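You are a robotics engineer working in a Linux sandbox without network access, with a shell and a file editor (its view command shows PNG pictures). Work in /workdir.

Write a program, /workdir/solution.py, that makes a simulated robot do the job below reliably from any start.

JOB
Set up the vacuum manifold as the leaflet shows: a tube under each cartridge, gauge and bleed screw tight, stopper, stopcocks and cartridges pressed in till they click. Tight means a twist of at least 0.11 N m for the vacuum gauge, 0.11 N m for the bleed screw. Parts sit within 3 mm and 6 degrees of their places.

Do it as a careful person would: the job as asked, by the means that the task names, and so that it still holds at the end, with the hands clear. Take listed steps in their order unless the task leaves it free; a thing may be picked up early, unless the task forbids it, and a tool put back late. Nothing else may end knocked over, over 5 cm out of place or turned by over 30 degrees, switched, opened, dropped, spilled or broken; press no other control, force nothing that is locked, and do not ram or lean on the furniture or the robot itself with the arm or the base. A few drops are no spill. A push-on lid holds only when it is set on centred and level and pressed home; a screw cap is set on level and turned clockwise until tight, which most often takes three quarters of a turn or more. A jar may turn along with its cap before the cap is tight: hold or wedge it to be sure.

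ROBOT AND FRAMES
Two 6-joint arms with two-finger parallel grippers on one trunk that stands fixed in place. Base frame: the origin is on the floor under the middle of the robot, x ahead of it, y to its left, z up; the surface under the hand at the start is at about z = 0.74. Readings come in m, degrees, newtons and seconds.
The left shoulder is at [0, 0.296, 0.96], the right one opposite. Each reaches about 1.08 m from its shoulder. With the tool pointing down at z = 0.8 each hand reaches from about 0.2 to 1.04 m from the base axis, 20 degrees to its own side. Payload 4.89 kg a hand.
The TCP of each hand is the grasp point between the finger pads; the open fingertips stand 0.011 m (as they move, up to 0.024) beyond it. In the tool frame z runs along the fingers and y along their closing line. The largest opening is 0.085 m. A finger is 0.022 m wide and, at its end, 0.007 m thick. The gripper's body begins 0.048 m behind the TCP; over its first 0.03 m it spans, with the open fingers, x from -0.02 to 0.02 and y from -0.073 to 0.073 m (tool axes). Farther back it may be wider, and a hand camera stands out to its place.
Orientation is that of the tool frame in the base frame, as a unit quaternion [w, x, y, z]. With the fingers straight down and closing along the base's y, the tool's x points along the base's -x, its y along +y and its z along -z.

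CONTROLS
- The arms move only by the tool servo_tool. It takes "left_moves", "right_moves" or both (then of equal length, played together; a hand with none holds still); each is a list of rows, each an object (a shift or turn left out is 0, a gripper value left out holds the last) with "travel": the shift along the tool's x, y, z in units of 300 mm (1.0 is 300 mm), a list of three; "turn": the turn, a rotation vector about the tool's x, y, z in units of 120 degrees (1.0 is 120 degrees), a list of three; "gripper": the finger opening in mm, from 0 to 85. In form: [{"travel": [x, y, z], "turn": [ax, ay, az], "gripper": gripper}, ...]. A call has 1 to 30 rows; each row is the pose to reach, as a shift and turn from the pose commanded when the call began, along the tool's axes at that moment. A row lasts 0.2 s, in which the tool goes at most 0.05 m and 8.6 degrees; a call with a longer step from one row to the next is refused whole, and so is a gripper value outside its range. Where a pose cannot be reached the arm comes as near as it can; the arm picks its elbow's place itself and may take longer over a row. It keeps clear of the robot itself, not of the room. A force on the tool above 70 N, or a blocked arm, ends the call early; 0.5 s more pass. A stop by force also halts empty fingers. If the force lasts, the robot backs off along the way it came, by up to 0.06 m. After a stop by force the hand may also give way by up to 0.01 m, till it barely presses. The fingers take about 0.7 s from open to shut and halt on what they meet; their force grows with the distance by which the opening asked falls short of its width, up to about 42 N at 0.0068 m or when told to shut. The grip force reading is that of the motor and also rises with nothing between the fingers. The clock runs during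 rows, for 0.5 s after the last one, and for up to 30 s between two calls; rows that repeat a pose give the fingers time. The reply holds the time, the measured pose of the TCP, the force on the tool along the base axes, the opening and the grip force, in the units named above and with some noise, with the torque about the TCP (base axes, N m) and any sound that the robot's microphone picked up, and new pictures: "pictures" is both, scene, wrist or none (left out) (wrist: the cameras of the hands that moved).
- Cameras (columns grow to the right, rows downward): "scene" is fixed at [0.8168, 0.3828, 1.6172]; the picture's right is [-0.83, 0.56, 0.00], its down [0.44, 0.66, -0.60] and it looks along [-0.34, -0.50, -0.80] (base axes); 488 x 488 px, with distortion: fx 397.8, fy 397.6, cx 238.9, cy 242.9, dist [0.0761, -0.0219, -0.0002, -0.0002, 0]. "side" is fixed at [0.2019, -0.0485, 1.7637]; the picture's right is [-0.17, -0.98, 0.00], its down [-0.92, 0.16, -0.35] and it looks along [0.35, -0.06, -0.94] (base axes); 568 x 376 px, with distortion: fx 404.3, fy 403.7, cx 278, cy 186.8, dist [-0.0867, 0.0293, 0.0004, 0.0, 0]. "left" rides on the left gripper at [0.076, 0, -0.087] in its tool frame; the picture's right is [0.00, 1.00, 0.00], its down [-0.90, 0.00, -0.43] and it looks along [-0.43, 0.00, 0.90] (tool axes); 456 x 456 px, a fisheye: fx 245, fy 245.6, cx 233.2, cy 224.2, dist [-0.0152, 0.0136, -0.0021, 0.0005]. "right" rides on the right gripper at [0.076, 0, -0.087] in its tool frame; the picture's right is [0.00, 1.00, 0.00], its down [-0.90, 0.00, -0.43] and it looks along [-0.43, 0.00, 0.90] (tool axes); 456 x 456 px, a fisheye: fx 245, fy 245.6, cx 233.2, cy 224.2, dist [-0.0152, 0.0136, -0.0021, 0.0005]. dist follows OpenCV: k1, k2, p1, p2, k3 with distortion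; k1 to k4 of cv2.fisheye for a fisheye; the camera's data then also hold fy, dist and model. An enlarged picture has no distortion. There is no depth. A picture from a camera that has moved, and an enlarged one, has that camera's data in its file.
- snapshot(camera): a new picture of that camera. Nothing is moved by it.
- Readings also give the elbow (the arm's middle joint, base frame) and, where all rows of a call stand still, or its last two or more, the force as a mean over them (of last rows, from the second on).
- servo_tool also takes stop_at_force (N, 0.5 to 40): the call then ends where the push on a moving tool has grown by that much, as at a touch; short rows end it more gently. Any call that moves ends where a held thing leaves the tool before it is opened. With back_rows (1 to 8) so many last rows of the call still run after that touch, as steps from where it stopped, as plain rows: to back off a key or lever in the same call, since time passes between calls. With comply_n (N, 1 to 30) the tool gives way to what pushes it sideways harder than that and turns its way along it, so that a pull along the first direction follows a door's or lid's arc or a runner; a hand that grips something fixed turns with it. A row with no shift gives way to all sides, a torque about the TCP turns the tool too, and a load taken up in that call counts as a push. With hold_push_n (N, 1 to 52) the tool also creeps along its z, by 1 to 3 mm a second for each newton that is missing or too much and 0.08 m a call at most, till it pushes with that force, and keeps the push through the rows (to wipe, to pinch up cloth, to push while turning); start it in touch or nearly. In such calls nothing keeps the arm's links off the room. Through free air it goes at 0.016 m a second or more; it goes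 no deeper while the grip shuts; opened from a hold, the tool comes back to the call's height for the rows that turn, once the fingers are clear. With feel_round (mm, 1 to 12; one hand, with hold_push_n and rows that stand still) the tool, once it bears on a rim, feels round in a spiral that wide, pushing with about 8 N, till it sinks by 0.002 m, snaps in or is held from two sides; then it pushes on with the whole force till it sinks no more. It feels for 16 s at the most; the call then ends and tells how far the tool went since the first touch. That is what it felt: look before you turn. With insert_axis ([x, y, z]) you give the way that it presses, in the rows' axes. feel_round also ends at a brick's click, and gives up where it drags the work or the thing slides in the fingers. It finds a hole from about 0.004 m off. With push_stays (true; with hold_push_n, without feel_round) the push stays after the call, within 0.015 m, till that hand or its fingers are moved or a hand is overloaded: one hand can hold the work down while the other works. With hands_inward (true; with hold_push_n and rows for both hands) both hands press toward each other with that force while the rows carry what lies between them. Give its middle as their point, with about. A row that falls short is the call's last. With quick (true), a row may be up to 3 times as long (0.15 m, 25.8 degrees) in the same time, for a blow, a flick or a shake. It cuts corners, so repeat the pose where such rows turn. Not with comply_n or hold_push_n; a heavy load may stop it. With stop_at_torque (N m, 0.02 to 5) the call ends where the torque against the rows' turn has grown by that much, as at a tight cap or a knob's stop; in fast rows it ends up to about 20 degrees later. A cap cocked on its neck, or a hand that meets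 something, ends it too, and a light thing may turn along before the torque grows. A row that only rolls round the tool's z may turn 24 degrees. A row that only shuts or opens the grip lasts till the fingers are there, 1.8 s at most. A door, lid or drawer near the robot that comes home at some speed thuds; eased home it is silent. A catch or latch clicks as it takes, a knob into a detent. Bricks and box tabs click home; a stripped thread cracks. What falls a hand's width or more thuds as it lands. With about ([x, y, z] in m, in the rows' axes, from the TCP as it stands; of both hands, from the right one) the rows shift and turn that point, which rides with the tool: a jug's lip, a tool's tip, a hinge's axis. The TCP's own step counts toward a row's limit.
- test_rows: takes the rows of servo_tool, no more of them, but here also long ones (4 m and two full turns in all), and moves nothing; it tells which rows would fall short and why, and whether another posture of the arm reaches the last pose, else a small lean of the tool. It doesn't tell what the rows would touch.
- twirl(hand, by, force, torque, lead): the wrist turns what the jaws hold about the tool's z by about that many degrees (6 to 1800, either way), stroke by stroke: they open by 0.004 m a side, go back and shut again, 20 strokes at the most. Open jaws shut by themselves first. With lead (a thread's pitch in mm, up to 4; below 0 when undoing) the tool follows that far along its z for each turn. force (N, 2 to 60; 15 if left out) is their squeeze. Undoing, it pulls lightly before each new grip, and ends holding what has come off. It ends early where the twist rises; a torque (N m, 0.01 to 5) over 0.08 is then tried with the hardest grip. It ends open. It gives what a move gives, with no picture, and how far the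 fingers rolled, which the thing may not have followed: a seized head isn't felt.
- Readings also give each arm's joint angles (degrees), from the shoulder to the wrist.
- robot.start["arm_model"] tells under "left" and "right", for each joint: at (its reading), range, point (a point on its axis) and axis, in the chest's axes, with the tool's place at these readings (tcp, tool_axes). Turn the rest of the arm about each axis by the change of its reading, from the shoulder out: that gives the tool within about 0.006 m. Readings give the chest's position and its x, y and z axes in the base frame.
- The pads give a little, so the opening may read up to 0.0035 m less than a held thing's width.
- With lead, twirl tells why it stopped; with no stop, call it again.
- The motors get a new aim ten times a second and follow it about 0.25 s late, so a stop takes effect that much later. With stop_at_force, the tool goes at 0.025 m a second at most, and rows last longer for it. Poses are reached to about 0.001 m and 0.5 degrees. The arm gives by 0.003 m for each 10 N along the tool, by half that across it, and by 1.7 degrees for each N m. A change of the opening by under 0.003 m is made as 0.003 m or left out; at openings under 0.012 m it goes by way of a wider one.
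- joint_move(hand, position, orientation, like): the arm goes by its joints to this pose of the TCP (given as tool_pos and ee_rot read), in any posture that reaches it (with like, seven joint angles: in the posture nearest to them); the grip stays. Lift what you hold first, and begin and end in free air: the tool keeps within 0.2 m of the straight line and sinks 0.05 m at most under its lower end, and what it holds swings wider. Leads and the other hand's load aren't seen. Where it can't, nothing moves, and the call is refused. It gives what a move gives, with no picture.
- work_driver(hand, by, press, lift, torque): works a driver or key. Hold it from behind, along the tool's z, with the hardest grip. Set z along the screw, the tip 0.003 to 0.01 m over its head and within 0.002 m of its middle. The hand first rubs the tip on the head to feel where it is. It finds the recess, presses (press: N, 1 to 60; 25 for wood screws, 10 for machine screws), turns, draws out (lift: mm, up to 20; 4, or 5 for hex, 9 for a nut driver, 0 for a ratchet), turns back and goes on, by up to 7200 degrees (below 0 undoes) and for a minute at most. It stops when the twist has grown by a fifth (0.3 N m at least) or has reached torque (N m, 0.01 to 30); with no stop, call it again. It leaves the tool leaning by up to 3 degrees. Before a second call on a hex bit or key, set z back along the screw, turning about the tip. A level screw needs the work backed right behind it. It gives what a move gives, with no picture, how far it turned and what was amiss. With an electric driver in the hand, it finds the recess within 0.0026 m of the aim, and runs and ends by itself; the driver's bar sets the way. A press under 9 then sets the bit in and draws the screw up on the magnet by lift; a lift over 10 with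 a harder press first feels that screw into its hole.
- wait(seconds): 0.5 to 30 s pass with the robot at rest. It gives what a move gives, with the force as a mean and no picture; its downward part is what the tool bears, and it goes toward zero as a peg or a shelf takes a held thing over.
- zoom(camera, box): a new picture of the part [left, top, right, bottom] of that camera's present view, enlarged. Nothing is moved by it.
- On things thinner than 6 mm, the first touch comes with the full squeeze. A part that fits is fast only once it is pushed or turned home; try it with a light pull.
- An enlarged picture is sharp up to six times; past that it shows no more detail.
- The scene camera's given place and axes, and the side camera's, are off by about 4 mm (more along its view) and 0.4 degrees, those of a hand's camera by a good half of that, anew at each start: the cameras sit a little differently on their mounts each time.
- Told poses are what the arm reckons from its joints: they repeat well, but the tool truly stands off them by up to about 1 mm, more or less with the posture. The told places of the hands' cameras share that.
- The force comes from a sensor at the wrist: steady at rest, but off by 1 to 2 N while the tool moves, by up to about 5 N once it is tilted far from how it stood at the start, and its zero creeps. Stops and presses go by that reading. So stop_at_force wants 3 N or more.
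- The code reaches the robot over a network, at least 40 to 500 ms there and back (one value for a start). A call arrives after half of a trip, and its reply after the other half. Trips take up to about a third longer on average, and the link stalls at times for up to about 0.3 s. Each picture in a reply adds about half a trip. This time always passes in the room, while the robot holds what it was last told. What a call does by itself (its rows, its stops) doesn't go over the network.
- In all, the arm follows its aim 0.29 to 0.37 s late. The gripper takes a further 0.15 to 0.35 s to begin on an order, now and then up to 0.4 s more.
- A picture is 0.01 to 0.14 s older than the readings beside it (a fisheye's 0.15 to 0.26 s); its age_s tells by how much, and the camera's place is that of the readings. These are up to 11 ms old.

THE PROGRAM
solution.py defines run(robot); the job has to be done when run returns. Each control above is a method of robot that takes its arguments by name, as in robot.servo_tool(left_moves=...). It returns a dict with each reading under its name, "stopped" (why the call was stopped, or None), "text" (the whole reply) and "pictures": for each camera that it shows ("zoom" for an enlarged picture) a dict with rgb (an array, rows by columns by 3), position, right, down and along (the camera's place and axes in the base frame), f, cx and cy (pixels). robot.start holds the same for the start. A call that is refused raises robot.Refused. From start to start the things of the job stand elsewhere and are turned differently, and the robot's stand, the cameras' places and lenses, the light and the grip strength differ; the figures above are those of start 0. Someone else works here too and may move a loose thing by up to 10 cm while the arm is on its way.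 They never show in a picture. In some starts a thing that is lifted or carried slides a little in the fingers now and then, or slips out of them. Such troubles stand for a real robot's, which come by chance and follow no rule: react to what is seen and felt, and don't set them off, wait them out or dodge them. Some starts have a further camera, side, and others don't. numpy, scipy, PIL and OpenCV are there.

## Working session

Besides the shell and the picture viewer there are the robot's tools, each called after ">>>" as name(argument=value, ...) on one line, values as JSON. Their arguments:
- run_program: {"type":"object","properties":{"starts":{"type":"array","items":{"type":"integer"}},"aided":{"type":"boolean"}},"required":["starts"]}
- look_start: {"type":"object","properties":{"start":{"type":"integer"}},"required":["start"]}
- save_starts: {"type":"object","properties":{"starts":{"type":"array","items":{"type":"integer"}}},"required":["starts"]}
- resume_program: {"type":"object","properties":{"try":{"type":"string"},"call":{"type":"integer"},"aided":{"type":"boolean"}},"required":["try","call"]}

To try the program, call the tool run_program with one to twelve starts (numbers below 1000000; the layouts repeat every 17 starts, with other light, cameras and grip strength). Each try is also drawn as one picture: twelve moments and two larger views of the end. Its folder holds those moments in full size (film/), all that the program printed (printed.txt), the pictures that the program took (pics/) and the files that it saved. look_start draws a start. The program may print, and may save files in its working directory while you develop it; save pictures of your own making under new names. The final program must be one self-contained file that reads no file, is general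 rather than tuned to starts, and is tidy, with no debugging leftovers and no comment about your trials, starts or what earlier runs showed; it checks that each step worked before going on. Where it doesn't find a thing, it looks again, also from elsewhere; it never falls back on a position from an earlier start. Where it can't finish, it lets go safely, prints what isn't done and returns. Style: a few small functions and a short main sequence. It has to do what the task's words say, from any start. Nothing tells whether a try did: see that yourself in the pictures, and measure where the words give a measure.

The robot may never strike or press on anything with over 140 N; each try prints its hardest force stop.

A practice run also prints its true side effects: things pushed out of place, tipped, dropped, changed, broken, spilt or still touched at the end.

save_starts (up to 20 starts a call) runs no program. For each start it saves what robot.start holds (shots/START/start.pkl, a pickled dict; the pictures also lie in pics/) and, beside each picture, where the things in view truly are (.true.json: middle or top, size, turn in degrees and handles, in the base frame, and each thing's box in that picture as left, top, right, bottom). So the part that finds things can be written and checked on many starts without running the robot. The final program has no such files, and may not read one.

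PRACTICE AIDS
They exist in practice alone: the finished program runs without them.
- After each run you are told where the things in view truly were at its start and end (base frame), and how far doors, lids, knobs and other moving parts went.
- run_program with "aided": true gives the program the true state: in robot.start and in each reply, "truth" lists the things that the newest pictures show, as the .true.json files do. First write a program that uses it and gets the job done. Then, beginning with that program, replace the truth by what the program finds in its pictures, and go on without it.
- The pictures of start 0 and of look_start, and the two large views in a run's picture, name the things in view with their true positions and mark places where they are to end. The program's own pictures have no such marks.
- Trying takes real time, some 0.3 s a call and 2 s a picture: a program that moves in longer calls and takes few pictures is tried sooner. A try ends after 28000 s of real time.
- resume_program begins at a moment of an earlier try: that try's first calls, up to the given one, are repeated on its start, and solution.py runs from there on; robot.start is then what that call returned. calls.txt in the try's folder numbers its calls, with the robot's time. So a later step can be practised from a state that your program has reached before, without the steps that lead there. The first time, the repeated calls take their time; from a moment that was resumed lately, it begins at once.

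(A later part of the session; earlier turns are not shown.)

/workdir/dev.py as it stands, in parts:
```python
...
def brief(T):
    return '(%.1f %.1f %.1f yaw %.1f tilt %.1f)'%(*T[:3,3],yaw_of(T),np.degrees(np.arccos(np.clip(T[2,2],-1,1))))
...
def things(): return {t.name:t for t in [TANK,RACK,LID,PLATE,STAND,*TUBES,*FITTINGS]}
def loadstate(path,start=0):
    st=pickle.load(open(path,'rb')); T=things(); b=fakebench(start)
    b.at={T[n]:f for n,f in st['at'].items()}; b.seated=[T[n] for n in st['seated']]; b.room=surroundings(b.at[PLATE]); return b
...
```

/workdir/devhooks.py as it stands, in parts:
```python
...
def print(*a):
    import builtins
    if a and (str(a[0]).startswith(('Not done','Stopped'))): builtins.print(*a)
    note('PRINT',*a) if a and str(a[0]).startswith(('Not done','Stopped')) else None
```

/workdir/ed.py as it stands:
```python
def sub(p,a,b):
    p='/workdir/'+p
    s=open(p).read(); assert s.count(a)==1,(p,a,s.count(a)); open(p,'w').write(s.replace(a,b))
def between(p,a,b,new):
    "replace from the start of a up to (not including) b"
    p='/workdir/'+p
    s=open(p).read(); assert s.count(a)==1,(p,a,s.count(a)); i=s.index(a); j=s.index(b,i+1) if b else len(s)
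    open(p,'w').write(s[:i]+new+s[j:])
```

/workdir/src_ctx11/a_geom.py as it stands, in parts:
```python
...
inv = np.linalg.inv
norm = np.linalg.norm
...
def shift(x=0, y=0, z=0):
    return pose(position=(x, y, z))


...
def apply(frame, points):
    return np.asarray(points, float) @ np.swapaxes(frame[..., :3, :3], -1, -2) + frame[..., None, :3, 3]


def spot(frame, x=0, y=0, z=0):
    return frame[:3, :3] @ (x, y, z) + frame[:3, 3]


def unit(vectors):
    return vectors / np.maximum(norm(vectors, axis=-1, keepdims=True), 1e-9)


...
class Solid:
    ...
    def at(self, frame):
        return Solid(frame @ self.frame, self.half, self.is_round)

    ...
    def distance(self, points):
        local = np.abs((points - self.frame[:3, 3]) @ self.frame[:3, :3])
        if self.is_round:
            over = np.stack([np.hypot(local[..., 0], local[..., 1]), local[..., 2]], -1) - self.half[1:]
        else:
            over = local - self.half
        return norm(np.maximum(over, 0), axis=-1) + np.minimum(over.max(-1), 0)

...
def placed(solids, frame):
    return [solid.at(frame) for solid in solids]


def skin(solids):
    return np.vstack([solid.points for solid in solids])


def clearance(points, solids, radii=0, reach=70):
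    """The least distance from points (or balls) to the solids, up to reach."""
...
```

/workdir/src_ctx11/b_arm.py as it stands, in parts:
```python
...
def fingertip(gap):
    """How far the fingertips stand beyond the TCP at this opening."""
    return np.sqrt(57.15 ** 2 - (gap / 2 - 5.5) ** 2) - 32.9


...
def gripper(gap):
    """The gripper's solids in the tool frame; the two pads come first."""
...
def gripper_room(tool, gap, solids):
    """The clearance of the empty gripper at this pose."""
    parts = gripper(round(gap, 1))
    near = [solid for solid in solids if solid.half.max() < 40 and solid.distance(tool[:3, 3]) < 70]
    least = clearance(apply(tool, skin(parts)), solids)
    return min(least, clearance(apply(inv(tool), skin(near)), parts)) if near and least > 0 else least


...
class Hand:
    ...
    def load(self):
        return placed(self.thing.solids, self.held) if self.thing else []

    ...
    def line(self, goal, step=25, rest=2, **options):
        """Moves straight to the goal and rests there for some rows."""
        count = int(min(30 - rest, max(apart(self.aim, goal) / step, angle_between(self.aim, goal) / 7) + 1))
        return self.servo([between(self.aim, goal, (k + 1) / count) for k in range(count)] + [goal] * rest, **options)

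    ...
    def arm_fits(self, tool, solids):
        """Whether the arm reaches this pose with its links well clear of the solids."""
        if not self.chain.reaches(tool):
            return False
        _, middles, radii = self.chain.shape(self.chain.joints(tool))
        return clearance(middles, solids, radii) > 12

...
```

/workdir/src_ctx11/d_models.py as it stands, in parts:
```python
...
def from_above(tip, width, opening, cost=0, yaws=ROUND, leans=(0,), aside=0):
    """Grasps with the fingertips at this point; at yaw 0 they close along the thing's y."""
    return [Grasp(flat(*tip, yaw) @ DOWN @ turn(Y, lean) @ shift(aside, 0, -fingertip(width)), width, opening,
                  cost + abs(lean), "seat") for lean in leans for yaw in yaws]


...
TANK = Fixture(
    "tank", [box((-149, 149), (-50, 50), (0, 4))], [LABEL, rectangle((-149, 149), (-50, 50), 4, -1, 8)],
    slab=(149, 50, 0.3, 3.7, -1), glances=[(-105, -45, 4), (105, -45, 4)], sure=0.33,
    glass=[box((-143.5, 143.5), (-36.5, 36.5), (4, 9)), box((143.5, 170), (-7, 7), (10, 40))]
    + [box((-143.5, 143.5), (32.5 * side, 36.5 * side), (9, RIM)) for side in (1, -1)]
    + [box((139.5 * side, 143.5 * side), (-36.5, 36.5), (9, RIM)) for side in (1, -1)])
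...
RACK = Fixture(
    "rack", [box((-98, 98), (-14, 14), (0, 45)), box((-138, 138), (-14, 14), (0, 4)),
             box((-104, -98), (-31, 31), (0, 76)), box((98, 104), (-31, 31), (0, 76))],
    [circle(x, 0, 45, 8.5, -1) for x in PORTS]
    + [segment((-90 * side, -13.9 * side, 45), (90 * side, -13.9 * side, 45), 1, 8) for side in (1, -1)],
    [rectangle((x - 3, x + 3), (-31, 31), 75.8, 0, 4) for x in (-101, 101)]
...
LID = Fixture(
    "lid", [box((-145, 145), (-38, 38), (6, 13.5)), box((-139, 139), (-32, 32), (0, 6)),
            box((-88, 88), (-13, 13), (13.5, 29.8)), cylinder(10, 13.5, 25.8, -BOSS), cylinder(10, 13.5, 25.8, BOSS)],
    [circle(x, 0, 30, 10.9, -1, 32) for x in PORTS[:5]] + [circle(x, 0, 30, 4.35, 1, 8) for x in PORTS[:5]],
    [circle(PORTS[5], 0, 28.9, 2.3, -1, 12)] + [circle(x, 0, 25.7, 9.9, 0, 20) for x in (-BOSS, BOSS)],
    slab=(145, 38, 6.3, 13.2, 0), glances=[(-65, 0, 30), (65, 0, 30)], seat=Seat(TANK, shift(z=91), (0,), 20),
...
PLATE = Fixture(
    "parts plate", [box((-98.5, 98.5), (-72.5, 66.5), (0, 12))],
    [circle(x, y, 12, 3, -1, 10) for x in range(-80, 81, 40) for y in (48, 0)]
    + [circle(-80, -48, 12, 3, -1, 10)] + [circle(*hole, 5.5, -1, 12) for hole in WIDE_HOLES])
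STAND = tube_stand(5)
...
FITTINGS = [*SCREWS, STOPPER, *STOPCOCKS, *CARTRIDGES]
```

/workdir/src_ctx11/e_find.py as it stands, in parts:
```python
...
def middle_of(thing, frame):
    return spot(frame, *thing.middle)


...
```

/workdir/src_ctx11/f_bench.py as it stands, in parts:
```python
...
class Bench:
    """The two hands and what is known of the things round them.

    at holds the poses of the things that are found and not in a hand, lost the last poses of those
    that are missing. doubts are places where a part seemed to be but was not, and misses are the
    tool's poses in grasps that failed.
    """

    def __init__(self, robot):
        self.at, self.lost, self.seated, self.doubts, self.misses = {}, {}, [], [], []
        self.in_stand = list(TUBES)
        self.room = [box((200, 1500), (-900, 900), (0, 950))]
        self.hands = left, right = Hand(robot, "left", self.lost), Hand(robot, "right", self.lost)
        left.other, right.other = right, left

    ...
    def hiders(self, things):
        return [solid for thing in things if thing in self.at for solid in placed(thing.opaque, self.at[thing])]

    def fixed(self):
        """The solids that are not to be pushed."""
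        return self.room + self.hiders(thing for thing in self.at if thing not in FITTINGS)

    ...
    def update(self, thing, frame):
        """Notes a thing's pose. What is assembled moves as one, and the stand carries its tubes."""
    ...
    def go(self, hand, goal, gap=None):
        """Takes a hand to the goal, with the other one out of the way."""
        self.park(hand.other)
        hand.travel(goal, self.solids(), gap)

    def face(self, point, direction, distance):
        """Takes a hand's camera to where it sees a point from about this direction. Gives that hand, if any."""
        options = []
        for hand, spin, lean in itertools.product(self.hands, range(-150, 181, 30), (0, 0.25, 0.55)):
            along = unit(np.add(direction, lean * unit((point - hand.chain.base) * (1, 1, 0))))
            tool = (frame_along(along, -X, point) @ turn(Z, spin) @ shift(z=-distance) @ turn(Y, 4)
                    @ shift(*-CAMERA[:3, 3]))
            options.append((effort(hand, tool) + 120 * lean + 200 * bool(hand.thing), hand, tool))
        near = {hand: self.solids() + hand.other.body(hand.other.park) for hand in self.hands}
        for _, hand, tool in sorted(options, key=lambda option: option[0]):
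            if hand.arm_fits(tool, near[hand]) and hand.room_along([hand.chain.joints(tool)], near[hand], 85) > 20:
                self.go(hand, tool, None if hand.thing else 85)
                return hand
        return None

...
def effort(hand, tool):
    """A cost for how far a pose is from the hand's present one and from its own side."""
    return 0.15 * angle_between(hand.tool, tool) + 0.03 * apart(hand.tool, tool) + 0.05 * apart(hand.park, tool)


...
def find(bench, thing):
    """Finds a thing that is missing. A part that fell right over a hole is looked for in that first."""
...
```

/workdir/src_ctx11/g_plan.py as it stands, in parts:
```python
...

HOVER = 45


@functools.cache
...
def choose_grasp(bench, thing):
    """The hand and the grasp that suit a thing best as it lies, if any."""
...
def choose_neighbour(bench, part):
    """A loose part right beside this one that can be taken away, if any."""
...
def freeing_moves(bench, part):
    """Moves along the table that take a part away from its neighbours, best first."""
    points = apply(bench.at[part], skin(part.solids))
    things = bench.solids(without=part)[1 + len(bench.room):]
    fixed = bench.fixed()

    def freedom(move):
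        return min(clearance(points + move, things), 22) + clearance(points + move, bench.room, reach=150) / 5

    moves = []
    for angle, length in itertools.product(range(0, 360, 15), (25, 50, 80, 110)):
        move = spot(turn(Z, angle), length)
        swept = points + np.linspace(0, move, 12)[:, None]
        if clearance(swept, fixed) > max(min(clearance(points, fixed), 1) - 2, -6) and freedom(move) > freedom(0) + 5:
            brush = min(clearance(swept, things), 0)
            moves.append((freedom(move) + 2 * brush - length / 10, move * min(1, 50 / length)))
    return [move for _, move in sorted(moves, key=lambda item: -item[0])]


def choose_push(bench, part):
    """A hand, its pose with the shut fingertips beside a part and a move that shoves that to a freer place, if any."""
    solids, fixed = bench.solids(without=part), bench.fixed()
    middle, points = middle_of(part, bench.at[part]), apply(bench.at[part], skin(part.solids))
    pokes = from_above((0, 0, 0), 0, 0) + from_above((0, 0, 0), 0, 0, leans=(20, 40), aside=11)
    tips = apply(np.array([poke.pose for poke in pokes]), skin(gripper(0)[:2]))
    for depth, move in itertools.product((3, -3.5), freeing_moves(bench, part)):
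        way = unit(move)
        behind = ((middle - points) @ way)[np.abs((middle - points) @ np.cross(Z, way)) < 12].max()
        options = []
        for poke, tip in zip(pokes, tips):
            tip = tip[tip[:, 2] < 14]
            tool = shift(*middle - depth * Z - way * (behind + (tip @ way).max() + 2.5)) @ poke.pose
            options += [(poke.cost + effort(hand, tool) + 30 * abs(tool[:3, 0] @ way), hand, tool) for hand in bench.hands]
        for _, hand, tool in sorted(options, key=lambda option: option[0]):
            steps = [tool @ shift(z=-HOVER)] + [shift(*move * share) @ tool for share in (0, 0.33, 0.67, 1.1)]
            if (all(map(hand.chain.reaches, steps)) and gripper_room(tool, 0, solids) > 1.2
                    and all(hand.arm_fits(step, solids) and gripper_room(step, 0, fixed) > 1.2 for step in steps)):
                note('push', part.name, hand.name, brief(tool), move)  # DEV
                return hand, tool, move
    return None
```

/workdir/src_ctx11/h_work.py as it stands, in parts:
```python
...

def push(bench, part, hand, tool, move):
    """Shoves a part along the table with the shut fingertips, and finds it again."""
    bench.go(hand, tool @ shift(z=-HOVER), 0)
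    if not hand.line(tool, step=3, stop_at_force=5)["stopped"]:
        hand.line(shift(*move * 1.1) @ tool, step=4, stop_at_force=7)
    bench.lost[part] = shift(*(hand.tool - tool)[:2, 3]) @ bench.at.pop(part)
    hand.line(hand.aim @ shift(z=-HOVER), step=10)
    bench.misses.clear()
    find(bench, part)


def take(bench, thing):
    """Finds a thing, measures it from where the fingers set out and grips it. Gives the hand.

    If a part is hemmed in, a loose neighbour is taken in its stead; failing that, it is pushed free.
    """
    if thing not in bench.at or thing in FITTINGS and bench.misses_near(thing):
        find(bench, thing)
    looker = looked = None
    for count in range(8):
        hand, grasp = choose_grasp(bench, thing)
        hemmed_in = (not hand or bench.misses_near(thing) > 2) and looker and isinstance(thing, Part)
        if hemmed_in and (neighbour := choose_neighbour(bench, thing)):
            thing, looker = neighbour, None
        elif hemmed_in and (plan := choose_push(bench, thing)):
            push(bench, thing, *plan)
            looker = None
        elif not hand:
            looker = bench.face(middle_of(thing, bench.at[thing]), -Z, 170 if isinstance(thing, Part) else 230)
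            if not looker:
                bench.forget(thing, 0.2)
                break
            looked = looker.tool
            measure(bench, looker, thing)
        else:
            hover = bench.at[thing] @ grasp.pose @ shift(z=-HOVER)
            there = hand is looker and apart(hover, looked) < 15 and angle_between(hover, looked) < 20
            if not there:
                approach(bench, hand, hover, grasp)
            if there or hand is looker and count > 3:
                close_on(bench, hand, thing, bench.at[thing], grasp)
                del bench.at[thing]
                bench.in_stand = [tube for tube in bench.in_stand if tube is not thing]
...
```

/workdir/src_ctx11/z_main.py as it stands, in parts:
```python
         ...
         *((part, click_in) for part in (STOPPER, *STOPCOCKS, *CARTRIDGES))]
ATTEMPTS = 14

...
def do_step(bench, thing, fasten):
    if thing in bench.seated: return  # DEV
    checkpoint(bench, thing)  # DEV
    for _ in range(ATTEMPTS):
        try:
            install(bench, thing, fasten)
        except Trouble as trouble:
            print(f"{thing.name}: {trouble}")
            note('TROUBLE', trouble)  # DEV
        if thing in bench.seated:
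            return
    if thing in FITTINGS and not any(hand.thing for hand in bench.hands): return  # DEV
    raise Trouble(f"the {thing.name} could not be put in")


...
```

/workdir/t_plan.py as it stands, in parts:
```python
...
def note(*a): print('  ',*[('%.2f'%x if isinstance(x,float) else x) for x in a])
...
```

```bash
cd /workdir && python3 - <<'EOF'
from ed import *
sub('src/f_bench.py','''        return self.room + self.hiders(thing for thing in self.at if thing not in FITTINGS)''','''        things = [thing for thing in self.at if thing not in FITTINGS or thing in self.seated]
        return self.room + [solid for thing in things for solid in placed(thing.solids, self.at[thing])]''')
sub('src/g_plan.py','''max(min(clearance(points, fixed), 1) - 2, -6)''','''max(min(clearance(points, fixed), 0.5) - 1, -6)''')
between('src/g_plan.py','def choose_push(bench, part):','        for _, hand, tool in sorted(options, key=lambda option: option[0]):\n            steps','''def choose_push(bench, part):
    """A hand, its pose with the shut fingertips beside a part and a move that shoves that to a freer place, if any.

    It pushes at the part's middle, low or high, or else at one of its ends.
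    """
    frame, solids, fixed = bench.at[part], bench.solids(without=part), bench.fixed()
    points = apply(frame, skin(part.solids))
    aims = [middle_of(part, frame) + lift * Z for lift in (-3, 3.5)] + [spot(frame, z=end) - Z for end in (-4, part.length + 4)]
    pokes = from_above((0, 0, 0), 0, 0) + from_above((0, 0, 0), 0, 0, leans=(20, 40), aside=11)
    tips = apply(np.array([poke.pose for poke in pokes]), skin(gripper(0)[:2]))
    for aim, move in itertools.product(aims, freeing_moves(bench, part)):
        way = unit(move)
        behind = ((aim - points) @ way)[np.abs((aim - points) @ np.cross(Z, way)) < 12].max()
        options = []
        for poke, tip in zip(pokes, tips):
            tip = tip[tip[:, 2] < 14]
            tool = shift(*aim - way * (behind + (tip @ way).max() + 2.5)) @ poke.pose
            options += [(poke.cost + effort(hand, tool) + 30 * abs(tool[:3, 0] @ way), hand, tool) for hand in bench.hands]
''')
EOF
sed -n '/^def choose_push/,$p' src/g_plan.py; cat ed.py; grep -A14 "## push" runs/033_start87/log.txt | cut -c1-170 | head -12
cat > t_tmp.py <<'EOF'
from dev import *
b=loadstate('runs/033_start71/state_yellow_stopcock.pkl',71)
T=things(); P=T['yellow stopcock']
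b.at={T[n]:f for n,f in pickle.load(open('v/s71.pkl','rb')).items()}
del b.at[T['purple cartridge']]
import dev
dev.note=lambda *a: print(*a)
t=time.time(); print(np.array(freeing_moves(b,P)).round()); print(time.time()-t)
r=choose_push(b,P); print(time.time()-t)
if r: print(spot(r[1],z=fingertip(0)), r[1])
EOF
python3 t_tmp.py
```

```text
def choose_push(bench, part):
    """A hand, its pose with the shut fingertips beside a part and a move that shoves that to a freer place, if any.

    It pushes at the part's middle, low or high, or else at one of its ends.
    """
    frame, solids, fixed = bench.at[part], bench.solids(without=part), bench.fixed()
    points = apply(frame, skin(part.solids))
    aims = [middle_of(part, frame) + lift * Z for lift in (-3, 3.5)] + [spot(frame, z=end) - Z for end in (-4, part.length + 4)]
    pokes = from_above((0, 0, 0), 0, 0) + from_above((0, 0, 0), 0, 0, leans=(20, 40), aside=11)
    tips = apply(np.array([poke.pose for poke in pokes]), skin(gripper(0)[:2]))
    for aim, move in itertools.product(aims, freeing_moves(bench, part)):
        way = unit(move)
        behind = ((aim - points) @ way)[np.abs((aim - points) @ np.cross(Z, way)) < 12].max()
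        options = []
        for poke, tip in zip(pokes, tips):
            tip = tip[tip[:, 2] < 14]
            tool = shift(*aim - way * (behind + (tip @ way).max() + 2.5)) @ poke.pose
            options += [(poke.cost + effort(hand, tool) + 30 * abs(tool[:3, 0] @ way), hand, tool) for hand in bench.hands]
        for _, hand, tool in sorted(options, key=lambda option: option[0]):
            steps = [tool @ shift(z=-HOVER)] + [shift(*move * share) @ tool for share in (0, 0.33, 0.67, 1.1)]
            if (all(map(hand.chain.reaches, steps)) and gripper_room(tool, 0, solids) > 1.2
                    and all(hand.arm_fits(step, solids) and gripper_room(step, 0, fixed) > 1.2 for step in steps)):
                note('push', part.name, hand.name, brief(tool), move)  # DEV
                return hand, tool, move
    return None
def sub(p,a,b):
    p='/workdir/'+p
    s=open(p).read(); assert s.count(a)==1,(p,a,s.count(a)); open(p,'w').write(s.replace(a,b))
def between(p,a,b,new):
    "replace from the start of a up to (not including) b"
    p='/workdir/'+p
    s=open(p).read(); assert s.count(a)==1,(p,a,s.count(a)); i=s.index(a); j=s.index(b,i+1) if b else len(s)
    open(p,'w').write(s[:i]+new+s[j:])
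## push stopper right (789.7 -435.6 768.9 yaw -75.0 tilt 160.0) [-48.3  -12.94   0.  ]
300 873.7s r servo moves=5 -> (785.6 -420.8 811.0 yaw -74.9 tilt 160.0) gap 0.0 F[-1.3  0.3 -0.6] T[-0.11 -0.18  0.06]  
301 877.8s r servo moves=17 stop_at_force=5 -> (789.4 -435.9 769.0 yaw -74.9 tilt 160.0) gap 0.0 F[-0.9  0.1 -0.5] T[-0.06 -0.13  0.04]  
302 881.7s r servo moves=16 stop_at_force=7 -> (737.0 -449.3 769.6 yaw -75.0 tilt 159.9) gap 0.0 F[ 0.7 -0.2  1.7] T[-0.07 -0.1   0.01]  
303 883.9s r servo moves=7 -> (733.1 -435.1 811.1 yaw -74.9 tilt 160.0) gap 0.0 F[-0.9 -0.4 -1.2] T[-0.04 -0.14  0.05]  
304 885.8s r servo moves=6 -> (681.1 -391.7 948.0 yaw -60.1 tilt 175.8) gap 85.1 F[-0.3 -0.1  0. ] T[-0.01 -0.04  0.  ]  
305 zoom r f=242
306 zoom r f=1280
307 zoom r f=1249
308 zoom r f=1346
309 zoom r f=1300
##   sight blue stopcock 0.77 (622.8 -560.1 746.5 yaw 151.1 tilt 89.9)
[[-48. -13.   0.]
 [-13. -22.   0.]
 [-50.   0.   0.]
 [-48. -13.   0.]
 [-18. -18.   0.]
 [ -6. -24.   0.]
 [-50.   0.   0.]
 [-48.  13.   0.]
 [ -0. -25.   0.]
 [-50.   0.   0.]
 [-43. -25.   0.]
 [-22. -13.   0.]
 [  6. -24.   0.]]
0.5264596939086914
push yellow stopcock right (652.5 -185.2 771.2 yaw 30.0 tilt 140.0) [  6.47 -24.15   0.  ]
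29.933673858642578
[ 665.84 -177.53  752.8 ] [[   0.66    0.5     0.56  652.49]
 [   0.38   -0.87    0.32 -185.24]
 [   0.64    0.     -0.77  771.18]
 [   0.      0.      0.      1.  ]]
```

```bash
cd /workdir && python3 - <<'EOF'
from ed import *
sub('src/f_bench.py','''doubts are places where a part seemed to be but was not, and misses are the
    tool's poses in grasps that failed.''','''doubts are places where a part seemed to be but was not, misses are the
    tool's poses in grasps that failed, and shoves the places that parts were pushed toward.''')
sub('src/f_bench.py','''self.at, self.lost, self.seated, self.doubts, self.misses = {}, {}, [], [], []''','''self.at, self.lost, self.seated = {}, {}, []
        self.doubts, self.misses, self.shoves = [], [], []''')
sub('src/g_plan.py','''    return [move for _, move in sorted(moves, key=lambda item: -item[0])]''','''    return [move for _, move in sorted(moves, key=lambda item: -item[0])
            if all(norm(middle_of(part, bench.at[part]) + move - place) > 15 for place in bench.shoves)]''')
sub('src/h_work.py','''    bench.go(hand, tool @ shift(z=-HOVER), 0)
    if not hand.line(tool, step=3''','''    bench.shoves.append(middle_of(part, bench.at[part]) + move)
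    bench.go(hand, tool @ shift(z=-HOVER), 0)
    if not hand.line(tool, step=3''')
sub('src/z_main.py','''    if thing in FITTINGS and not any(hand.thing for hand in bench.hands): return  # DEV
''','')
EOF
sed -n 366,376p runs/033_start71/calls.txt | cut -c1-150; grep -n "^37[0-3] " runs/033_start71/log.txt | cut -c1-200; python3 build.py - runs/033_start71/state_yellow_stopcock.pkl stop=green_stopcock
```

```text
366 1076.4 s servo_tool
367 1078.2 s servo_tool
368 1079.8 s servo_tool
369 1082.0 s servo_tool
370 1087.6 s servo_tool
371 1089.6 s servo_tool
372 1090.0 s zoom
373 1102.0 s servo_tool
374 1102.4 s zoom
375 1104.6 s servo_tool
376 1105.0 s zoom
611:370 1087.6s r servo moves=19 -> (704.1 -236.3 930.1 yaw 143.0 tilt 163.4) gap 0.0 F[-1.1  0.1 -0.6] T[ 0.03 -0.12 -0.03] stopped in row 16 (right hand): the held thing left the tool; the commanded
613:371 1089.6s r servo moves=5 -> (783.1 -278.4 947.7 yaw 150.1 tilt 175.9) gap 85.1 F[-0.5 -0.2 -0.4] T[ 0.02 -0.05  0.  ]  
614:372 zoom r f=241
624:373 1102.0s r servo moves=6 -> (717.5 -253.6 824.2 yaw 119.9 tilt 175.9) gap 85.1 F[-0.2 -0.2  0. ] T[ 0.03 -0.02  0.02]  
1986 lines
```

>>> resume_program(try="033_start71", call=371)

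```text
start 71: the program ran to its end; ended at 4119 s after 425 calls; force stops 0; side effects: none; picture: runs/035_start71/film.png
truly, at the start (base frame, m): manifold tank middle [0.709, -0.043, 0.788], turned -88.0 degrees; collection rack middle [0.816, -0.02, 0.778], turned -88.0 degrees; manifold lid middle [0.593, -0.04, 0.755], turned -90.0 degrees; collection tube middle [0.655, 0.208, 0.781], turned -98.0 degrees; collection tube middle [0.692, 0.203, 0.781], turned -98.0 degrees; collection tube middle [0.73, 0.197, 0.781], turned -98.0 degrees; collection tube middle [0.768, 0.192, 0.781], turned -98.0 degrees; collection tube middle [0.805, 0.186, 0.781], turned -98.0 degrees; red stopcock middle [0.889, -0.085, 0.745], turned -26.0 degrees; red cartridge middle [0.563, -0.268, 0.749], turned -111.0 degrees; yellow stopcock middle [0.788, -0.418, 0.745], turned -42.0 degrees; yellow cartridge middle [0.81, -0.208, 0.749], turned 148.0 degrees; green stopcock middle [0.468, -0.253, 0.745], turned 108.0 degrees; green cartridge middle [0.858, -0.349, 0.749], turned 21.0 degrees; blue stopcock middle [0.856, -0.283, 0.745], turned -30.0 degrees; blue cartridge middle [0.517, -0.059, 0.749], turned -131.0 degrees
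truly, at the end (base frame, m): manifold tank middle [0.709, -0.043, 0.788], turned -88.0 degrees; collection rack middle [0.709, -0.034, 0.787], turned -88.0 degrees; manifold lid middle [0.709, -0.032, 0.846], turned -88.0 degrees; collection tube middle [0.711, -0.076, 0.791], turned -104.0 degrees; collection tube middle [0.71, -0.048, 0.791], turned -88.0 degrees; collection tube middle [0.709, -0.02, 0.791], turned -88.0 degrees; collection tube middle [0.708, 0.008, 0.791], turned -110.0 degrees; collection tube middle [0.707, 0.036, 0.791], turned -15.0 degrees; red stopcock middle [0.704, 0.038, 0.87], turned -88.0 degrees; red cartridge middle [0.563, -0.268, 0.749], turned -111.0 degrees; yellow stopcock middle [0.683, -0.19, 0.747], turned -85.0 degrees; yellow cartridge middle [0.81, -0.208, 0.749], turned 148.0 degrees; green stopcock middle [0.468, -0.253, 0.745], turned 108.0 degrees; green cartridge middle [0.858, -0.349, 0.749], turned 21.0 degrees; blue stopcock middle [0.856, -0.283, 0.745], turned -30.0 degrees; blue cartridge middle [0.517, -0.059, 0.749], turned -131.0 degrees
Stopped: the yellow stopcock could not be put in
Not done: yellow stopcock, green stopcock, blue stopcock, purple stopcock, red cartridge, yellow cartridge, green cartridge, blue cartridge, purple cartridge
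```

```bash
cd /workdir; grep "^##" runs/035_start71/log.txt | grep -v "sight\|measure yellow" | cut -c1-170 | head -50; grep -A6 "## push" runs/035_start71/log.txt | cut -c1-260 | head -40
```

```text
## ===== yellow stopcock call 348 t 0.00
## plan yellow stopcock right pass w 4.30 less 0 room 3.29 (798.7 -398.2 767.2 yaw -131.0 tilt 168.0)
## TROUBLE the yellow stopcock is not where it was
## plan purple cartridge right pass w 15.50 less 0 room 12.04 (605.8 -231.6 763.5 yaw -173.5 tilt 175.8)
## plan purple cartridge right pass w 15.50 less 0 room 12.04 (605.8 -231.6 763.5 yaw -173.5 tilt 175.8)
## measure purple cartridge 0.58 43 (539.8 -192.3 747.3 yaw -5.8 tilt 87.5) was (586.3 -233.8 744.8 yaw 7.6 tilt 85.8)
## plan purple cartridge right pass w 15.50 less 0 room 10.79 (559.9 -194.1 765.4 yaw 174.7 tilt 177.5)
## measure purple cartridge 0.59 4 (540.1 -192.3 747.6 yaw -5.3 tilt 87.5) was (539.8 -192.3 747.3 yaw -5.8 tilt 87.5)
## plan purple cartridge right pass w 15.50 less 0 room 11.96 (556.2 -193.8 767.1 yaw 174.7 tilt 177.5)
## push yellow stopcock right (661.8 -187.8 773.5 yaw 90.0 tilt 140.0) [ -0. -25.   0.]
## TROUBLE no grasp reaches the yellow stopcock
## TROUBLE no grasp reaches the yellow stopcock
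## TROUBLE no grasp reaches the yellow stopcock
## TROUBLE no grasp reaches the yellow stopcock
## TROUBLE no grasp reaches the yellow stopcock
## TROUBLE no grasp reaches the yellow stopcock
## TROUBLE no grasp reaches the yellow stopcock
## TROUBLE no grasp reaches the yellow stopcock
## TROUBLE no grasp reaches the yellow stopcock
## TROUBLE no grasp reaches the yellow stopcock
## TROUBLE no grasp reaches the yellow stopcock
## TROUBLE no grasp reaches the yellow stopcock
## PRINT Stopped: the yellow stopcock could not be put in
## PRINT Not done: yellow stopcock, green stopcock, blue stopcock, purple stopcock, red cartridge, yellow cartridge, green cartridge, blue cartridge, purple cartridge
## push yellow stopcock right (661.8 -187.8 773.5 yaw 90.0 tilt 140.0) [ -0. -25.   0.]
388 1266.9s r servo moves=10 -> (662.0 -217.2 808.1 yaw 90.3 tilt 140.1) gap 0.0 F[-2.  -0.5 -1.4] T[ 0.22 -0.14 -0.13]  
389 1271.5s r servo moves=18 stop_at_force=5 -> (662.2 -187.4 773.2 yaw 90.3 tilt 140.1) gap 0.0 F[-1.7 -1.3 -0.9] T[ 0.24 -0.1  -0.11]  
390 1274.3s r servo moves=9 stop_at_force=7 -> (662.5 -215.3 773.6 yaw 89.8 tilt 140.1) gap 0.0 F[-1.4 -0.1 -1.6] T[ 0.19 -0.08 -0.09]  
391 1276.7s r servo moves=7 -> (661.8 -244.3 807.7 yaw 89.8 tilt 140.1) gap 0.0 F[-1.8 -0.3 -1.3] T[ 0.19 -0.11 -0.15]  
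392 1279.2s r servo moves=7 -> (684.6 -290.1 947.9 yaw 89.8 tilt 176.0) gap 85.1 F[-0.4 -0.1 -0.3] T[ 0.03 -0.02  0.  ]  
393 zoom r f=241
```

```bash
cd /workdir && python3 - <<'EOF'
from ed import *
between('src/g_plan.py','def choose_push(bench, part):',None,'''def pokes_at(aim, way, points, solids):
    """Yields the cost and the tool's pose of ways to set the shut fingertips behind these points, so as to meet them."""
    behind = ((aim - points) @ way)[np.abs((aim - points) @ np.cross(Z, way)) < 12].max()
    pads = gripper(0)[:2]
    for poke in POKES:
        tip = apply(poke.pose, skin(pads))
        tool = shift(*aim - way * (behind + (tip[tip[:, 2] < 14] @ way).max() + 2.5)) @ poke.pose
        if (clearance(apply(inv(tool), points - 9 * way), pads) < -1.2 and clearance(apply(tool, skin(pads)), solids) > 1.2
                and gripper_room(tool, 0, solids) > 1.2):
            yield poke.cost + 30 * abs(tool[:3, 0] @ way), tool


def choose_push(bench, part):
    """A hand, its pose with the shut fingertips beside a part and a move that shoves that to a freer place, if any.

    It pushes at the part's middle, low or high, or else at one of its ends.
    """
    frame, solids, fixed = bench.at[part], bench.solids(without=part), bench.fixed()
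    points = apply(frame, skin(part.solids))
    near = [solid for solid in solids if solid.distance(points).min() < 200]
    aims = [middle_of(part, frame) + lift * Z for lift in (-3, 3.5)] + [spot(frame, z=end) - Z for end in (-4, part.length + 4)]
    for aim, move in itertools.product(aims, freeing_moves(bench, part)):
        options = [(cost + effort(hand, tool), hand, tool)
                   for cost, tool in pokes_at(aim, unit(move), points, near) for hand in bench.hands]
        for _, hand, tool in sorted(options, key=lambda option: option[0]):
            steps = [tool @ shift(z=-HOVER)] + [shift(*move * share) @ tool for share in (0, 0.33, 0.67, 1.1)]
            if all(hand.arm_fits(step, solids) and gripper_room(step, 0, fixed) > 1.2 for step in steps):
                note('push', part.name, hand.name, brief(tool), move)  # DEV
                return hand, tool, move
    return None
''')
sub('src/g_plan.py','''HOVER = 45
''','''HOVER = 45
POKES = from_above((0, 0, 0), 0, 0) + from_above((0, 0, 0), 0, 0, leans=(20, 40), aside=11)
''')
EOF
cat >> t_tmp.py <<'EOF'
t=time.time(); print(choose_grasp(b,P)); print('grasp',time.time()-t)
t=time.time(); print(choose_neighbour(b,P)); print('nb',time.time()-t)
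EOF
timeout 300 python3 t_tmp.py | tail -12
```

```text
 [-48.  13.   0.]
 [ -0. -25.   0.]
 [-50.   0.   0.]
 [-43. -25.   0.]
 [-22. -13.   0.]
 [  6. -24.   0.]]
0.5429413318634033
4.268152475357056
(None, None)
grasp 4.44863486289978
None
nb 0.0010144710540771484
```

```bash
cd /workdir && python3 - <<'EOF'
from ed import *
between('src/g_plan.py','def pokes_at(aim, way, points, solids):',None,'''def poke(bench, aim, move, points, solids, fixed):
    """A hand and its pose with the shut fingertips just behind these points, so that the move shoves them, if any."""
    way, pads, options = unit(move), gripper(0)[:2], []
    behind = ((aim - points) @ way)[np.abs((aim - points) @ np.cross(Z, way)) < 12].max()
    for grasp in POKES:
        tip = apply(grasp.pose, skin(pads))
        tool = shift(*aim - way * (behind + (tip[tip[:, 2] < 14] @ way).max() + 2.5)) @ grasp.pose
        if (clearance(apply(inv(tool), points - 9 * way), pads) < -1.2 and clearance(apply(tool, skin(pads)), solids) > 1.2
                and gripper_room(tool, 0, solids) > 1.2):
            options += [(grasp.cost + effort(hand, tool) + 30 * abs(tool[:3, 0] @ way), hand, tool) for hand in bench.hands]
    for _, hand, tool in sorted(options, key=lambda option: option[0]):
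        steps = [tool @ shift(z=-HOVER)] + [shift(*move * share) @ tool for share in (0, 0.33, 0.67, 1.1)]
        if all(hand.arm_fits(step, solids) and gripper_room(step, 0, fixed) > 1.2 for step in steps):
            note('push', hand.name, brief(tool), move)  # DEV
            return hand, tool, move
    return None


def choose_push(bench, part):
    """A push that shoves a part to a freer place, if any."""
    frame, solids, fixed = bench.at[part], bench.solids(without=part), bench.fixed()
    plans = (poke(bench, middle_of(part, frame) - depth * Z, move, apply(frame, skin(part.solids)), solids, fixed)
             for depth, move in itertools.product((3, -3.5), freeing_moves(bench, part)))
    return next(filter(None, plans), None)


def choose_tank_push(bench, part):
    """A push that slides the tank a little away from a part that lies against it, if any. It is done only once."""
    frame, walls = bench.at[TANK], np.array([143.5, 36.5])
    beside = spot(inv(frame), *middle_of(part, bench.at[part]))[:2]
    axis = np.argmax(np.abs(beside) - walls)
    way = -np.sign(beside[axis]) * frame[:3, axis]
    aim = spot(frame, z=52) - way * walls[axis]
    others = bench.room + bench.hiders(thing for thing in (PLATE, STAND, RACK, LID) if thing not in bench.seated)
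    if (0 < abs(beside[axis]) - walls[axis] < 45 and all(norm(place - middle_of(TANK, frame)) > 30 for place in bench.shoves)
            and clearance(apply(frame, skin(TANK.solids)) + 25 * way, others) > 0):
        return poke(bench, aim, 25 * way, aim + np.outer(range(-6, 13, 3), Z), bench.solids(), others)
    return None
''')
between('src/h_work.py','def push(bench, part, hand, tool, move):','def take(bench, thing):','''def push(bench, thing, hand, tool, move):
    """Shoves a thing along the table with the shut fingertips."""
    bench.shoves.append(middle_of(thing, bench.at[thing]) + move)
    bench.go(hand, tool @ shift(z=-HOVER), 0)
    if not hand.line(tool, step=3, stop_at_force=5)["stopped"]:
        hand.line(shift(*move * 1.1) @ tool, step=4, stop_at_force=20 if thing is TANK else 7)
    bench.update(thing, shift(*(hand.tool - tool)[:2, 3]) @ bench.at[thing])
    hand.line(hand.aim @ shift(z=-HOVER), step=10)
    bench.misses.clear()


''')
sub('src/h_work.py','''            push(bench, thing, *plan)
            looker = None
        elif not hand:
            looker = bench.face(''','''            push(bench, thing, *plan)
            bench.lost[thing], looker = bench.at.pop(thing), None
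            find(bench, thing)
        elif hemmed_in and (plan := choose_tank_push(bench, thing)):
            push(bench, TANK, *plan)
            looker = None
        elif not hand and looker:
            break
        elif not hand:
            looker = bench.face(''')
sub('src/h_work.py','''a loose neighbour is taken in its stead; failing that, it is pushed free.''','''a loose neighbour is taken in its stead; failing that, it or the tank is pushed aside.''')
EOF
cat >> t_tmp.py <<'EOF'
t=time.time(); r=choose_tank_push(b,P); print('tank',time.time()-t, r and r[1])
b.update(TANK,shift(*r[2]*1.1)@b.at[TANK])
t=time.time(); print(choose_grasp(b,P)[0]); print('grasp',time.time()-t)
EOF
timeout 300 python3 t_tmp.py | tail -14; sed -n '/^def take/,/^def lift/p' src/h_work.py
```

```text
0.4110839366912842
2.9030909538269043
(None, None)
grasp 3.6895911693573
None
nb 0.0009779930114746094
push right (713.8 -198.0 819.0 yaw 105.0 tilt 160.0) [-0.74 24.99 -0.  ]
tank 0.2774643898010254 [[  -0.24    0.97   -0.09  713.84]
 [   0.91    0.26    0.33 -198.01]
 [   0.34    0.     -0.94  819.04]
 [   0.      0.      0.      1.  ]]
plan yellow stopcock right shift w 35 less 0 room 2.9637842596561796 (682.5 -193.4 767.4 yaw 90.5 tilt 178.1)
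<dev.Hand object at 0x7f826a76cb90>
grasp 0.7298321723937988
def take(bench, thing):
    """Finds a thing, measures it from where the fingers set out and grips it. Gives the hand.

    If a part is hemmed in, a loose neighbour is taken in its stead; failing that, it or the tank is pushed aside.
    """
    if thing not in bench.at or thing in FITTINGS and bench.misses_near(thing):
        find(bench, thing)
    looker = looked = None
    for count in range(8):
        hand, grasp = choose_grasp(bench, thing)
        hemmed_in = (not hand or bench.misses_near(thing) > 2) and looker and isinstance(thing, Part)
        if hemmed_in and (neighbour := choose_neighbour(bench, thing)):
            thing, looker = neighbour, None
        elif hemmed_in and (plan := choose_push(bench, thing)):
            push(bench, thing, *plan)
            bench.lost[thing], looker = bench.at.pop(thing), None
            find(bench, thing)
        elif hemmed_in and (plan := choose_tank_push(bench, thing)):
            push(bench, TANK, *plan)
            looker = None
        elif not hand and looker:
            break
        elif not hand:
            looker = bench.face(middle_of(thing, bench.at[thing]), -Z, 170 if isinstance(thing, Part) else 230)
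            if not looker:
                bench.forget(thing, 0.2)
                break
            looked = looker.tool
            measure(bench, looker, thing)
        else:
            hover = bench.at[thing] @ grasp.pose @ shift(z=-HOVER)
            there = hand is looker and apart(hover, looked) < 15 and angle_between(hover, looked) < 20
            if not there:
                approach(bench, hand, hover, grasp)
            if there or hand is looker and count > 3:
                close_on(bench, hand, thing, bench.at[thing], grasp)
                del bench.at[thing]
                bench.in_stand = [tube for tube in bench.in_stand if tube is not thing]
                return hand
            measure(bench, hand, thing)
            looker, looked = hand, hover
    raise Trouble(f"no grasp reaches the {thing.name}")


def lift(hand):
```

```bash
cd /workdir && sed -i 's/^ATTEMPTS = 14/ATTEMPTS = 14/' src/z_main.py && python3 build.py - runs/033_start71/state_yellow_stopcock.pkl stop=green_stopcock && sed -i 's/^ATTEMPTS = 14/ATTEMPTS = 8/' solution.py
```

```text
2005 lines
```

>>> resume_program(try="033_start71", call=371)

```text
start 71: the program ran to its end; ended at 1340 s after 66 calls; force stops 0; side effects: none; picture: runs/036_start71/film.png
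truly, at the start (base frame, m): manifold tank middle [0.709, -0.043, 0.788], turned -88.0 degrees; collection rack middle [0.816, -0.02, 0.778], turned -88.0 degrees; manifold lid middle [0.593, -0.04, 0.755], turned -90.0 degrees; collection tube middle [0.655, 0.208, 0.781], turned -98.0 degrees; collection tube middle [0.692, 0.203, 0.781], turned -98.0 degrees; collection tube middle [0.73, 0.197, 0.781], turned -98.0 degrees; collection tube middle [0.768, 0.192, 0.781], turned -98.0 degrees; collection tube middle [0.805, 0.186, 0.781], turned -98.0 degrees; red stopcock middle [0.889, -0.085, 0.745], turned -26.0 degrees; red cartridge middle [0.563, -0.268, 0.749], turned -111.0 degrees; yellow stopcock middle [0.788, -0.418, 0.745], turned -42.0 degrees; yellow cartridge middle [0.81, -0.208, 0.749], turned 148.0 degrees; green stopcock middle [0.468, -0.253, 0.745], turned 108.0 degrees; green cartridge middle [0.858, -0.349, 0.749], turned 21.0 degrees; blue stopcock middle [0.856, -0.283, 0.745], turned -30.0 degrees; blue cartridge middle [0.517, -0.059, 0.749], turned -131.0 degrees
truly, at the end (base frame, m): manifold tank middle [0.709, -0.037, 0.788], turned -88.0 degrees; collection rack middle [0.709, -0.028, 0.787], turned -88.0 degrees; manifold lid middle [0.709, -0.026, 0.846], turned -88.0 degrees; red stopcock middle [0.704, 0.043, 0.87], turned -88.0 degrees; red cartridge middle [0.563, -0.268, 0.749], turned -111.0 degrees; yellow stopcock middle [0.684, -0.187, 0.745], turned 90.0 degrees; yellow cartridge middle [0.81, -0.208, 0.749], turned 148.0 degrees; green stopcock middle [0.468, -0.253, 0.745], turned 108.0 degrees; green cartridge middle [0.858, -0.349, 0.749], turned 21.0 degrees; blue stopcock middle [0.856, -0.283, 0.745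], turned -30.0 degrees; blue cartridge middle [0.517, -0.059, 0.749], turned -131.0 degrees; purple stopcock middle [0.901, 0.049, 0.745], turned 82.0 degrees; purple cartridge middle [0.485, 0.015, 0.749], turned 142.0 degrees; port stopper middle [0.711, -0.096, 0.865], turned -80.0 degrees; vacuum gauge middle [0.706, 0.093, 0.866], turned -178.0 degrees; bleed screw middle [0.713, -0.145, 0.864], turned 11.0 degrees
Stopped: the yellow stopcock could not be put in
Not done: yellow stopcock, green stopcock, blue stopcock, purple stopcock, red cartridge, yellow cartridge, green cartridge, blue cartridge, purple cartridge
```

```bash
cd /workdir; grep "^##" runs/036_start71/log.txt | grep -v "sight" | cut -c1-170 | tail -22; grep -A6 "## push" runs/036_start71/log.txt | cut -c1-420 | head -40
```

```text
## plan purple cartridge right pass w 15.50 less 0 room 11.86 (605.7 -229.9 765.7 yaw -173.7 tilt 177.5)
## plan purple cartridge right pass w 15.50 less 0 room 11.86 (605.7 -229.9 765.7 yaw -173.7 tilt 177.5)
## measure purple cartridge 0.61 43 (539.5 -192.5 748.2 yaw -6.7 tilt 87.5) was (586.6 -232.0 747.6 yaw 6.2 tilt 87.5)
## plan purple cartridge right pass w 15.50 less 0 room 10.57 (558.7 -194.3 766.2 yaw 174.7 tilt 177.5)
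## measure purple cartridge 0.61 4 (540.2 -192.4 747.5 yaw -6.8 tilt 87.5) was (539.5 -192.5 748.2 yaw -6.7 tilt 87.5)
## plan purple cartridge right pass w 15.50 less 0 room 10.61 (559.3 -194.2 765.6 yaw 174.7 tilt 177.5)
## measure yellow stopcock 0.81 4 (666.0 -193.4 748.2 yaw 90.4 tilt 87.8) was (665.7 -193.6 747.4 yaw 90.2 tilt 87.8)
## push right (713.8 -198.0 819.0 yaw 105.0 tilt 160.0) [-0.74 24.99 -0.  ]
## measure yellow stopcock 0.74 4 (665.7 -190.5 746.9 yaw 90.2 tilt 90.0) was (666.0 -193.4 748.2 yaw 90.4 tilt 87.8)
## TROUBLE no grasp reaches the yellow stopcock
## measure yellow stopcock 0.77 4 (665.7 -190.6 746.4 yaw 90.2 tilt 90.0) was (665.7 -190.5 746.9 yaw 90.2 tilt 90.0)
## TROUBLE no grasp reaches the yellow stopcock
## measure yellow stopcock 0.70 4 (665.9 -190.4 747.4 yaw 90.2 tilt 90.0) was (665.7 -190.6 746.4 yaw 90.2 tilt 90.0)
## TROUBLE no grasp reaches the yellow stopcock
## measure yellow stopcock 0.76 4 (666.0 -190.4 747.4 yaw 90.1 tilt 90.0) was (665.9 -190.4 747.4 yaw 90.2 tilt 90.0)
## TROUBLE no grasp reaches the yellow stopcock
## measure yellow stopcock 0.82 4 (666.2 -190.4 747.6 yaw 89.7 tilt 88.1) was (666.0 -190.4 747.4 yaw 90.1 tilt 90.0)
## TROUBLE no grasp reaches the yellow stopcock
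## measure yellow stopcock 0.83 4 (665.8 -190.6 747.3 yaw 89.6 tilt 88.1) was (666.2 -190.4 747.6 yaw 89.7 tilt 88.1)
## TROUBLE no grasp reaches the yellow stopcock
## PRINT Stopped: the yellow stopcock could not be put in
## PRINT Not done: yellow stopcock, green stopcock, blue stopcock, purple stopcock, red cartridge, yellow cartridge, green cartridge, blue cartridge, purple cartridge
## push right (713.8 -198.0 819.0 yaw 105.0 tilt 160.0) [-0.74 24.99 -0.  ]
383 1205.3s r servo moves=5 -> (717.6 -212.6 861.5 yaw 105.1 tilt 160.1) gap 0.0 F[-0.4 -0.8 -0.6] T[ 0.16 -0.02 -0.01]  
384 1209.9s r servo moves=18 stop_at_force=5 -> (713.5 -197.8 819.3 yaw 105.1 tilt 160.0) gap 0.0 F[-0.2 -0.3 -0.5] T[0.08 0.01 0.01]  
385 1211.7s r servo moves=9 stop_at_force=20 -> (713.3 -195.5 819.0 yaw 105.0 tilt 160.6) gap 0.0 F[-0.7 -0.6 -1.1] T[ 0.13 -0.03 -0.03] stopped in row 4 (right hand): the force on the tool changed by as much as was asked; the commanded pose now lies on the row's line, as far along as the tool got stopped in row 4 (right hand): the force on the tool changed by as much as was asked; the commanded pose now lies on the 
386 1214.1s r servo moves=7 -> (717.5 -210.0 861.3 yaw 104.9 tilt 160.2) gap 0.0 F[-0.6 -0.2 -1.1] T[ 0.09 -0.03 -0.02]  
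387 1219.8s r servo moves=5 -> (683.3 -263.3 826.3 yaw 90.0 tilt 175.4) gap 85.1 F[-0.3  0.1  0. ] T[-0.01 -0.03  0.  ]  
388 zoom r f=758
```

```bash
cd /workdir && python3 - <<'EOF'
from ed import *
sub('src/h_work.py','stop_at_force=20 if thing is TANK else 7','stop_at_force=36 if thing is TANK else 7')
EOF
python3 build.py - runs/033_start71/state_yellow_stopcock.pkl stop=green_stopcock && sed -i 's/^ATTEMPTS = 14/ATTEMPTS = 7/' solution.py
```

```text
2005 lines
```

>>> resume_program(try="033_start71", call=371)

```text
start 71: the program ran to its end; ended at 1392 s after 96 calls; force stops 0; side effects: none; picture: runs/037_start71/film.png
truly, at the start (base frame, m): manifold tank middle [0.709, -0.043, 0.788], turned -88.0 degrees; collection rack middle [0.816, -0.02, 0.778], turned -88.0 degrees; manifold lid middle [0.593, -0.04, 0.755], turned -90.0 degrees; collection tube middle [0.655, 0.208, 0.781], turned -98.0 degrees; collection tube middle [0.692, 0.203, 0.781], turned -98.0 degrees; collection tube middle [0.73, 0.197, 0.781], turned -98.0 degrees; collection tube middle [0.768, 0.192, 0.781], turned -98.0 degrees; collection tube middle [0.805, 0.186, 0.781], turned -98.0 degrees; red stopcock middle [0.889, -0.085, 0.745], turned -26.0 degrees; red cartridge middle [0.563, -0.268, 0.749], turned -111.0 degrees; yellow stopcock middle [0.788, -0.418, 0.745], turned -42.0 degrees; yellow cartridge middle [0.81, -0.208, 0.749], turned 148.0 degrees; green stopcock middle [0.468, -0.253, 0.745], turned 108.0 degrees; green cartridge middle [0.858, -0.349, 0.749], turned 21.0 degrees; blue stopcock middle [0.856, -0.283, 0.745], turned -30.0 degrees; blue cartridge middle [0.517, -0.059, 0.749], turned -131.0 degrees
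truly, at the end (base frame, m): manifold tank middle [0.709, -0.023, 0.788], turned -88.0 degrees; collection rack middle [0.709, -0.014, 0.787], turned -88.0 degrees; manifold lid middle [0.709, -0.013, 0.846], turned -88.0 degrees; red stopcock middle [0.703, 0.057, 0.87], turned -88.0 degrees; red cartridge middle [0.563, -0.268, 0.749], turned -111.0 degrees; yellow stopcock middle [0.704, 0.029, 0.87], turned -88.0 degrees; yellow cartridge middle [0.81, -0.208, 0.749], turned 148.0 degrees; green stopcock middle [0.468, -0.253, 0.745], turned 108.0 degrees; green cartridge middle [0.858, -0.349, 0.749], turned 21.0 degrees; blue stopcock middle [0.856, -0.283, 0.745], turned -30.0 degrees; blue cartridge middle [0.517, -0.059, 0.749], turned -131.0 degrees; purple stopcock middle [0.901, 0.049, 0.745], turned 82.0 degrees; purple cartridge middle [0.485, 0.016, 0.749], turned 142.0 degrees; port stopper middle [0.711, -0.083, 0.865], turned -80.0 degrees; vacuum gauge middle [0.705, 0.106, 0.866], turned -178.0 degrees; bleed screw middle [0.713, -0.132, 0.864], turned 11.0 degrees
Stopped: dev stop
Not done: green stopcock, blue stopcock, purple stopcock, red cartridge, yellow cartridge, green cartridge, blue cartridge, purple cartridge
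```

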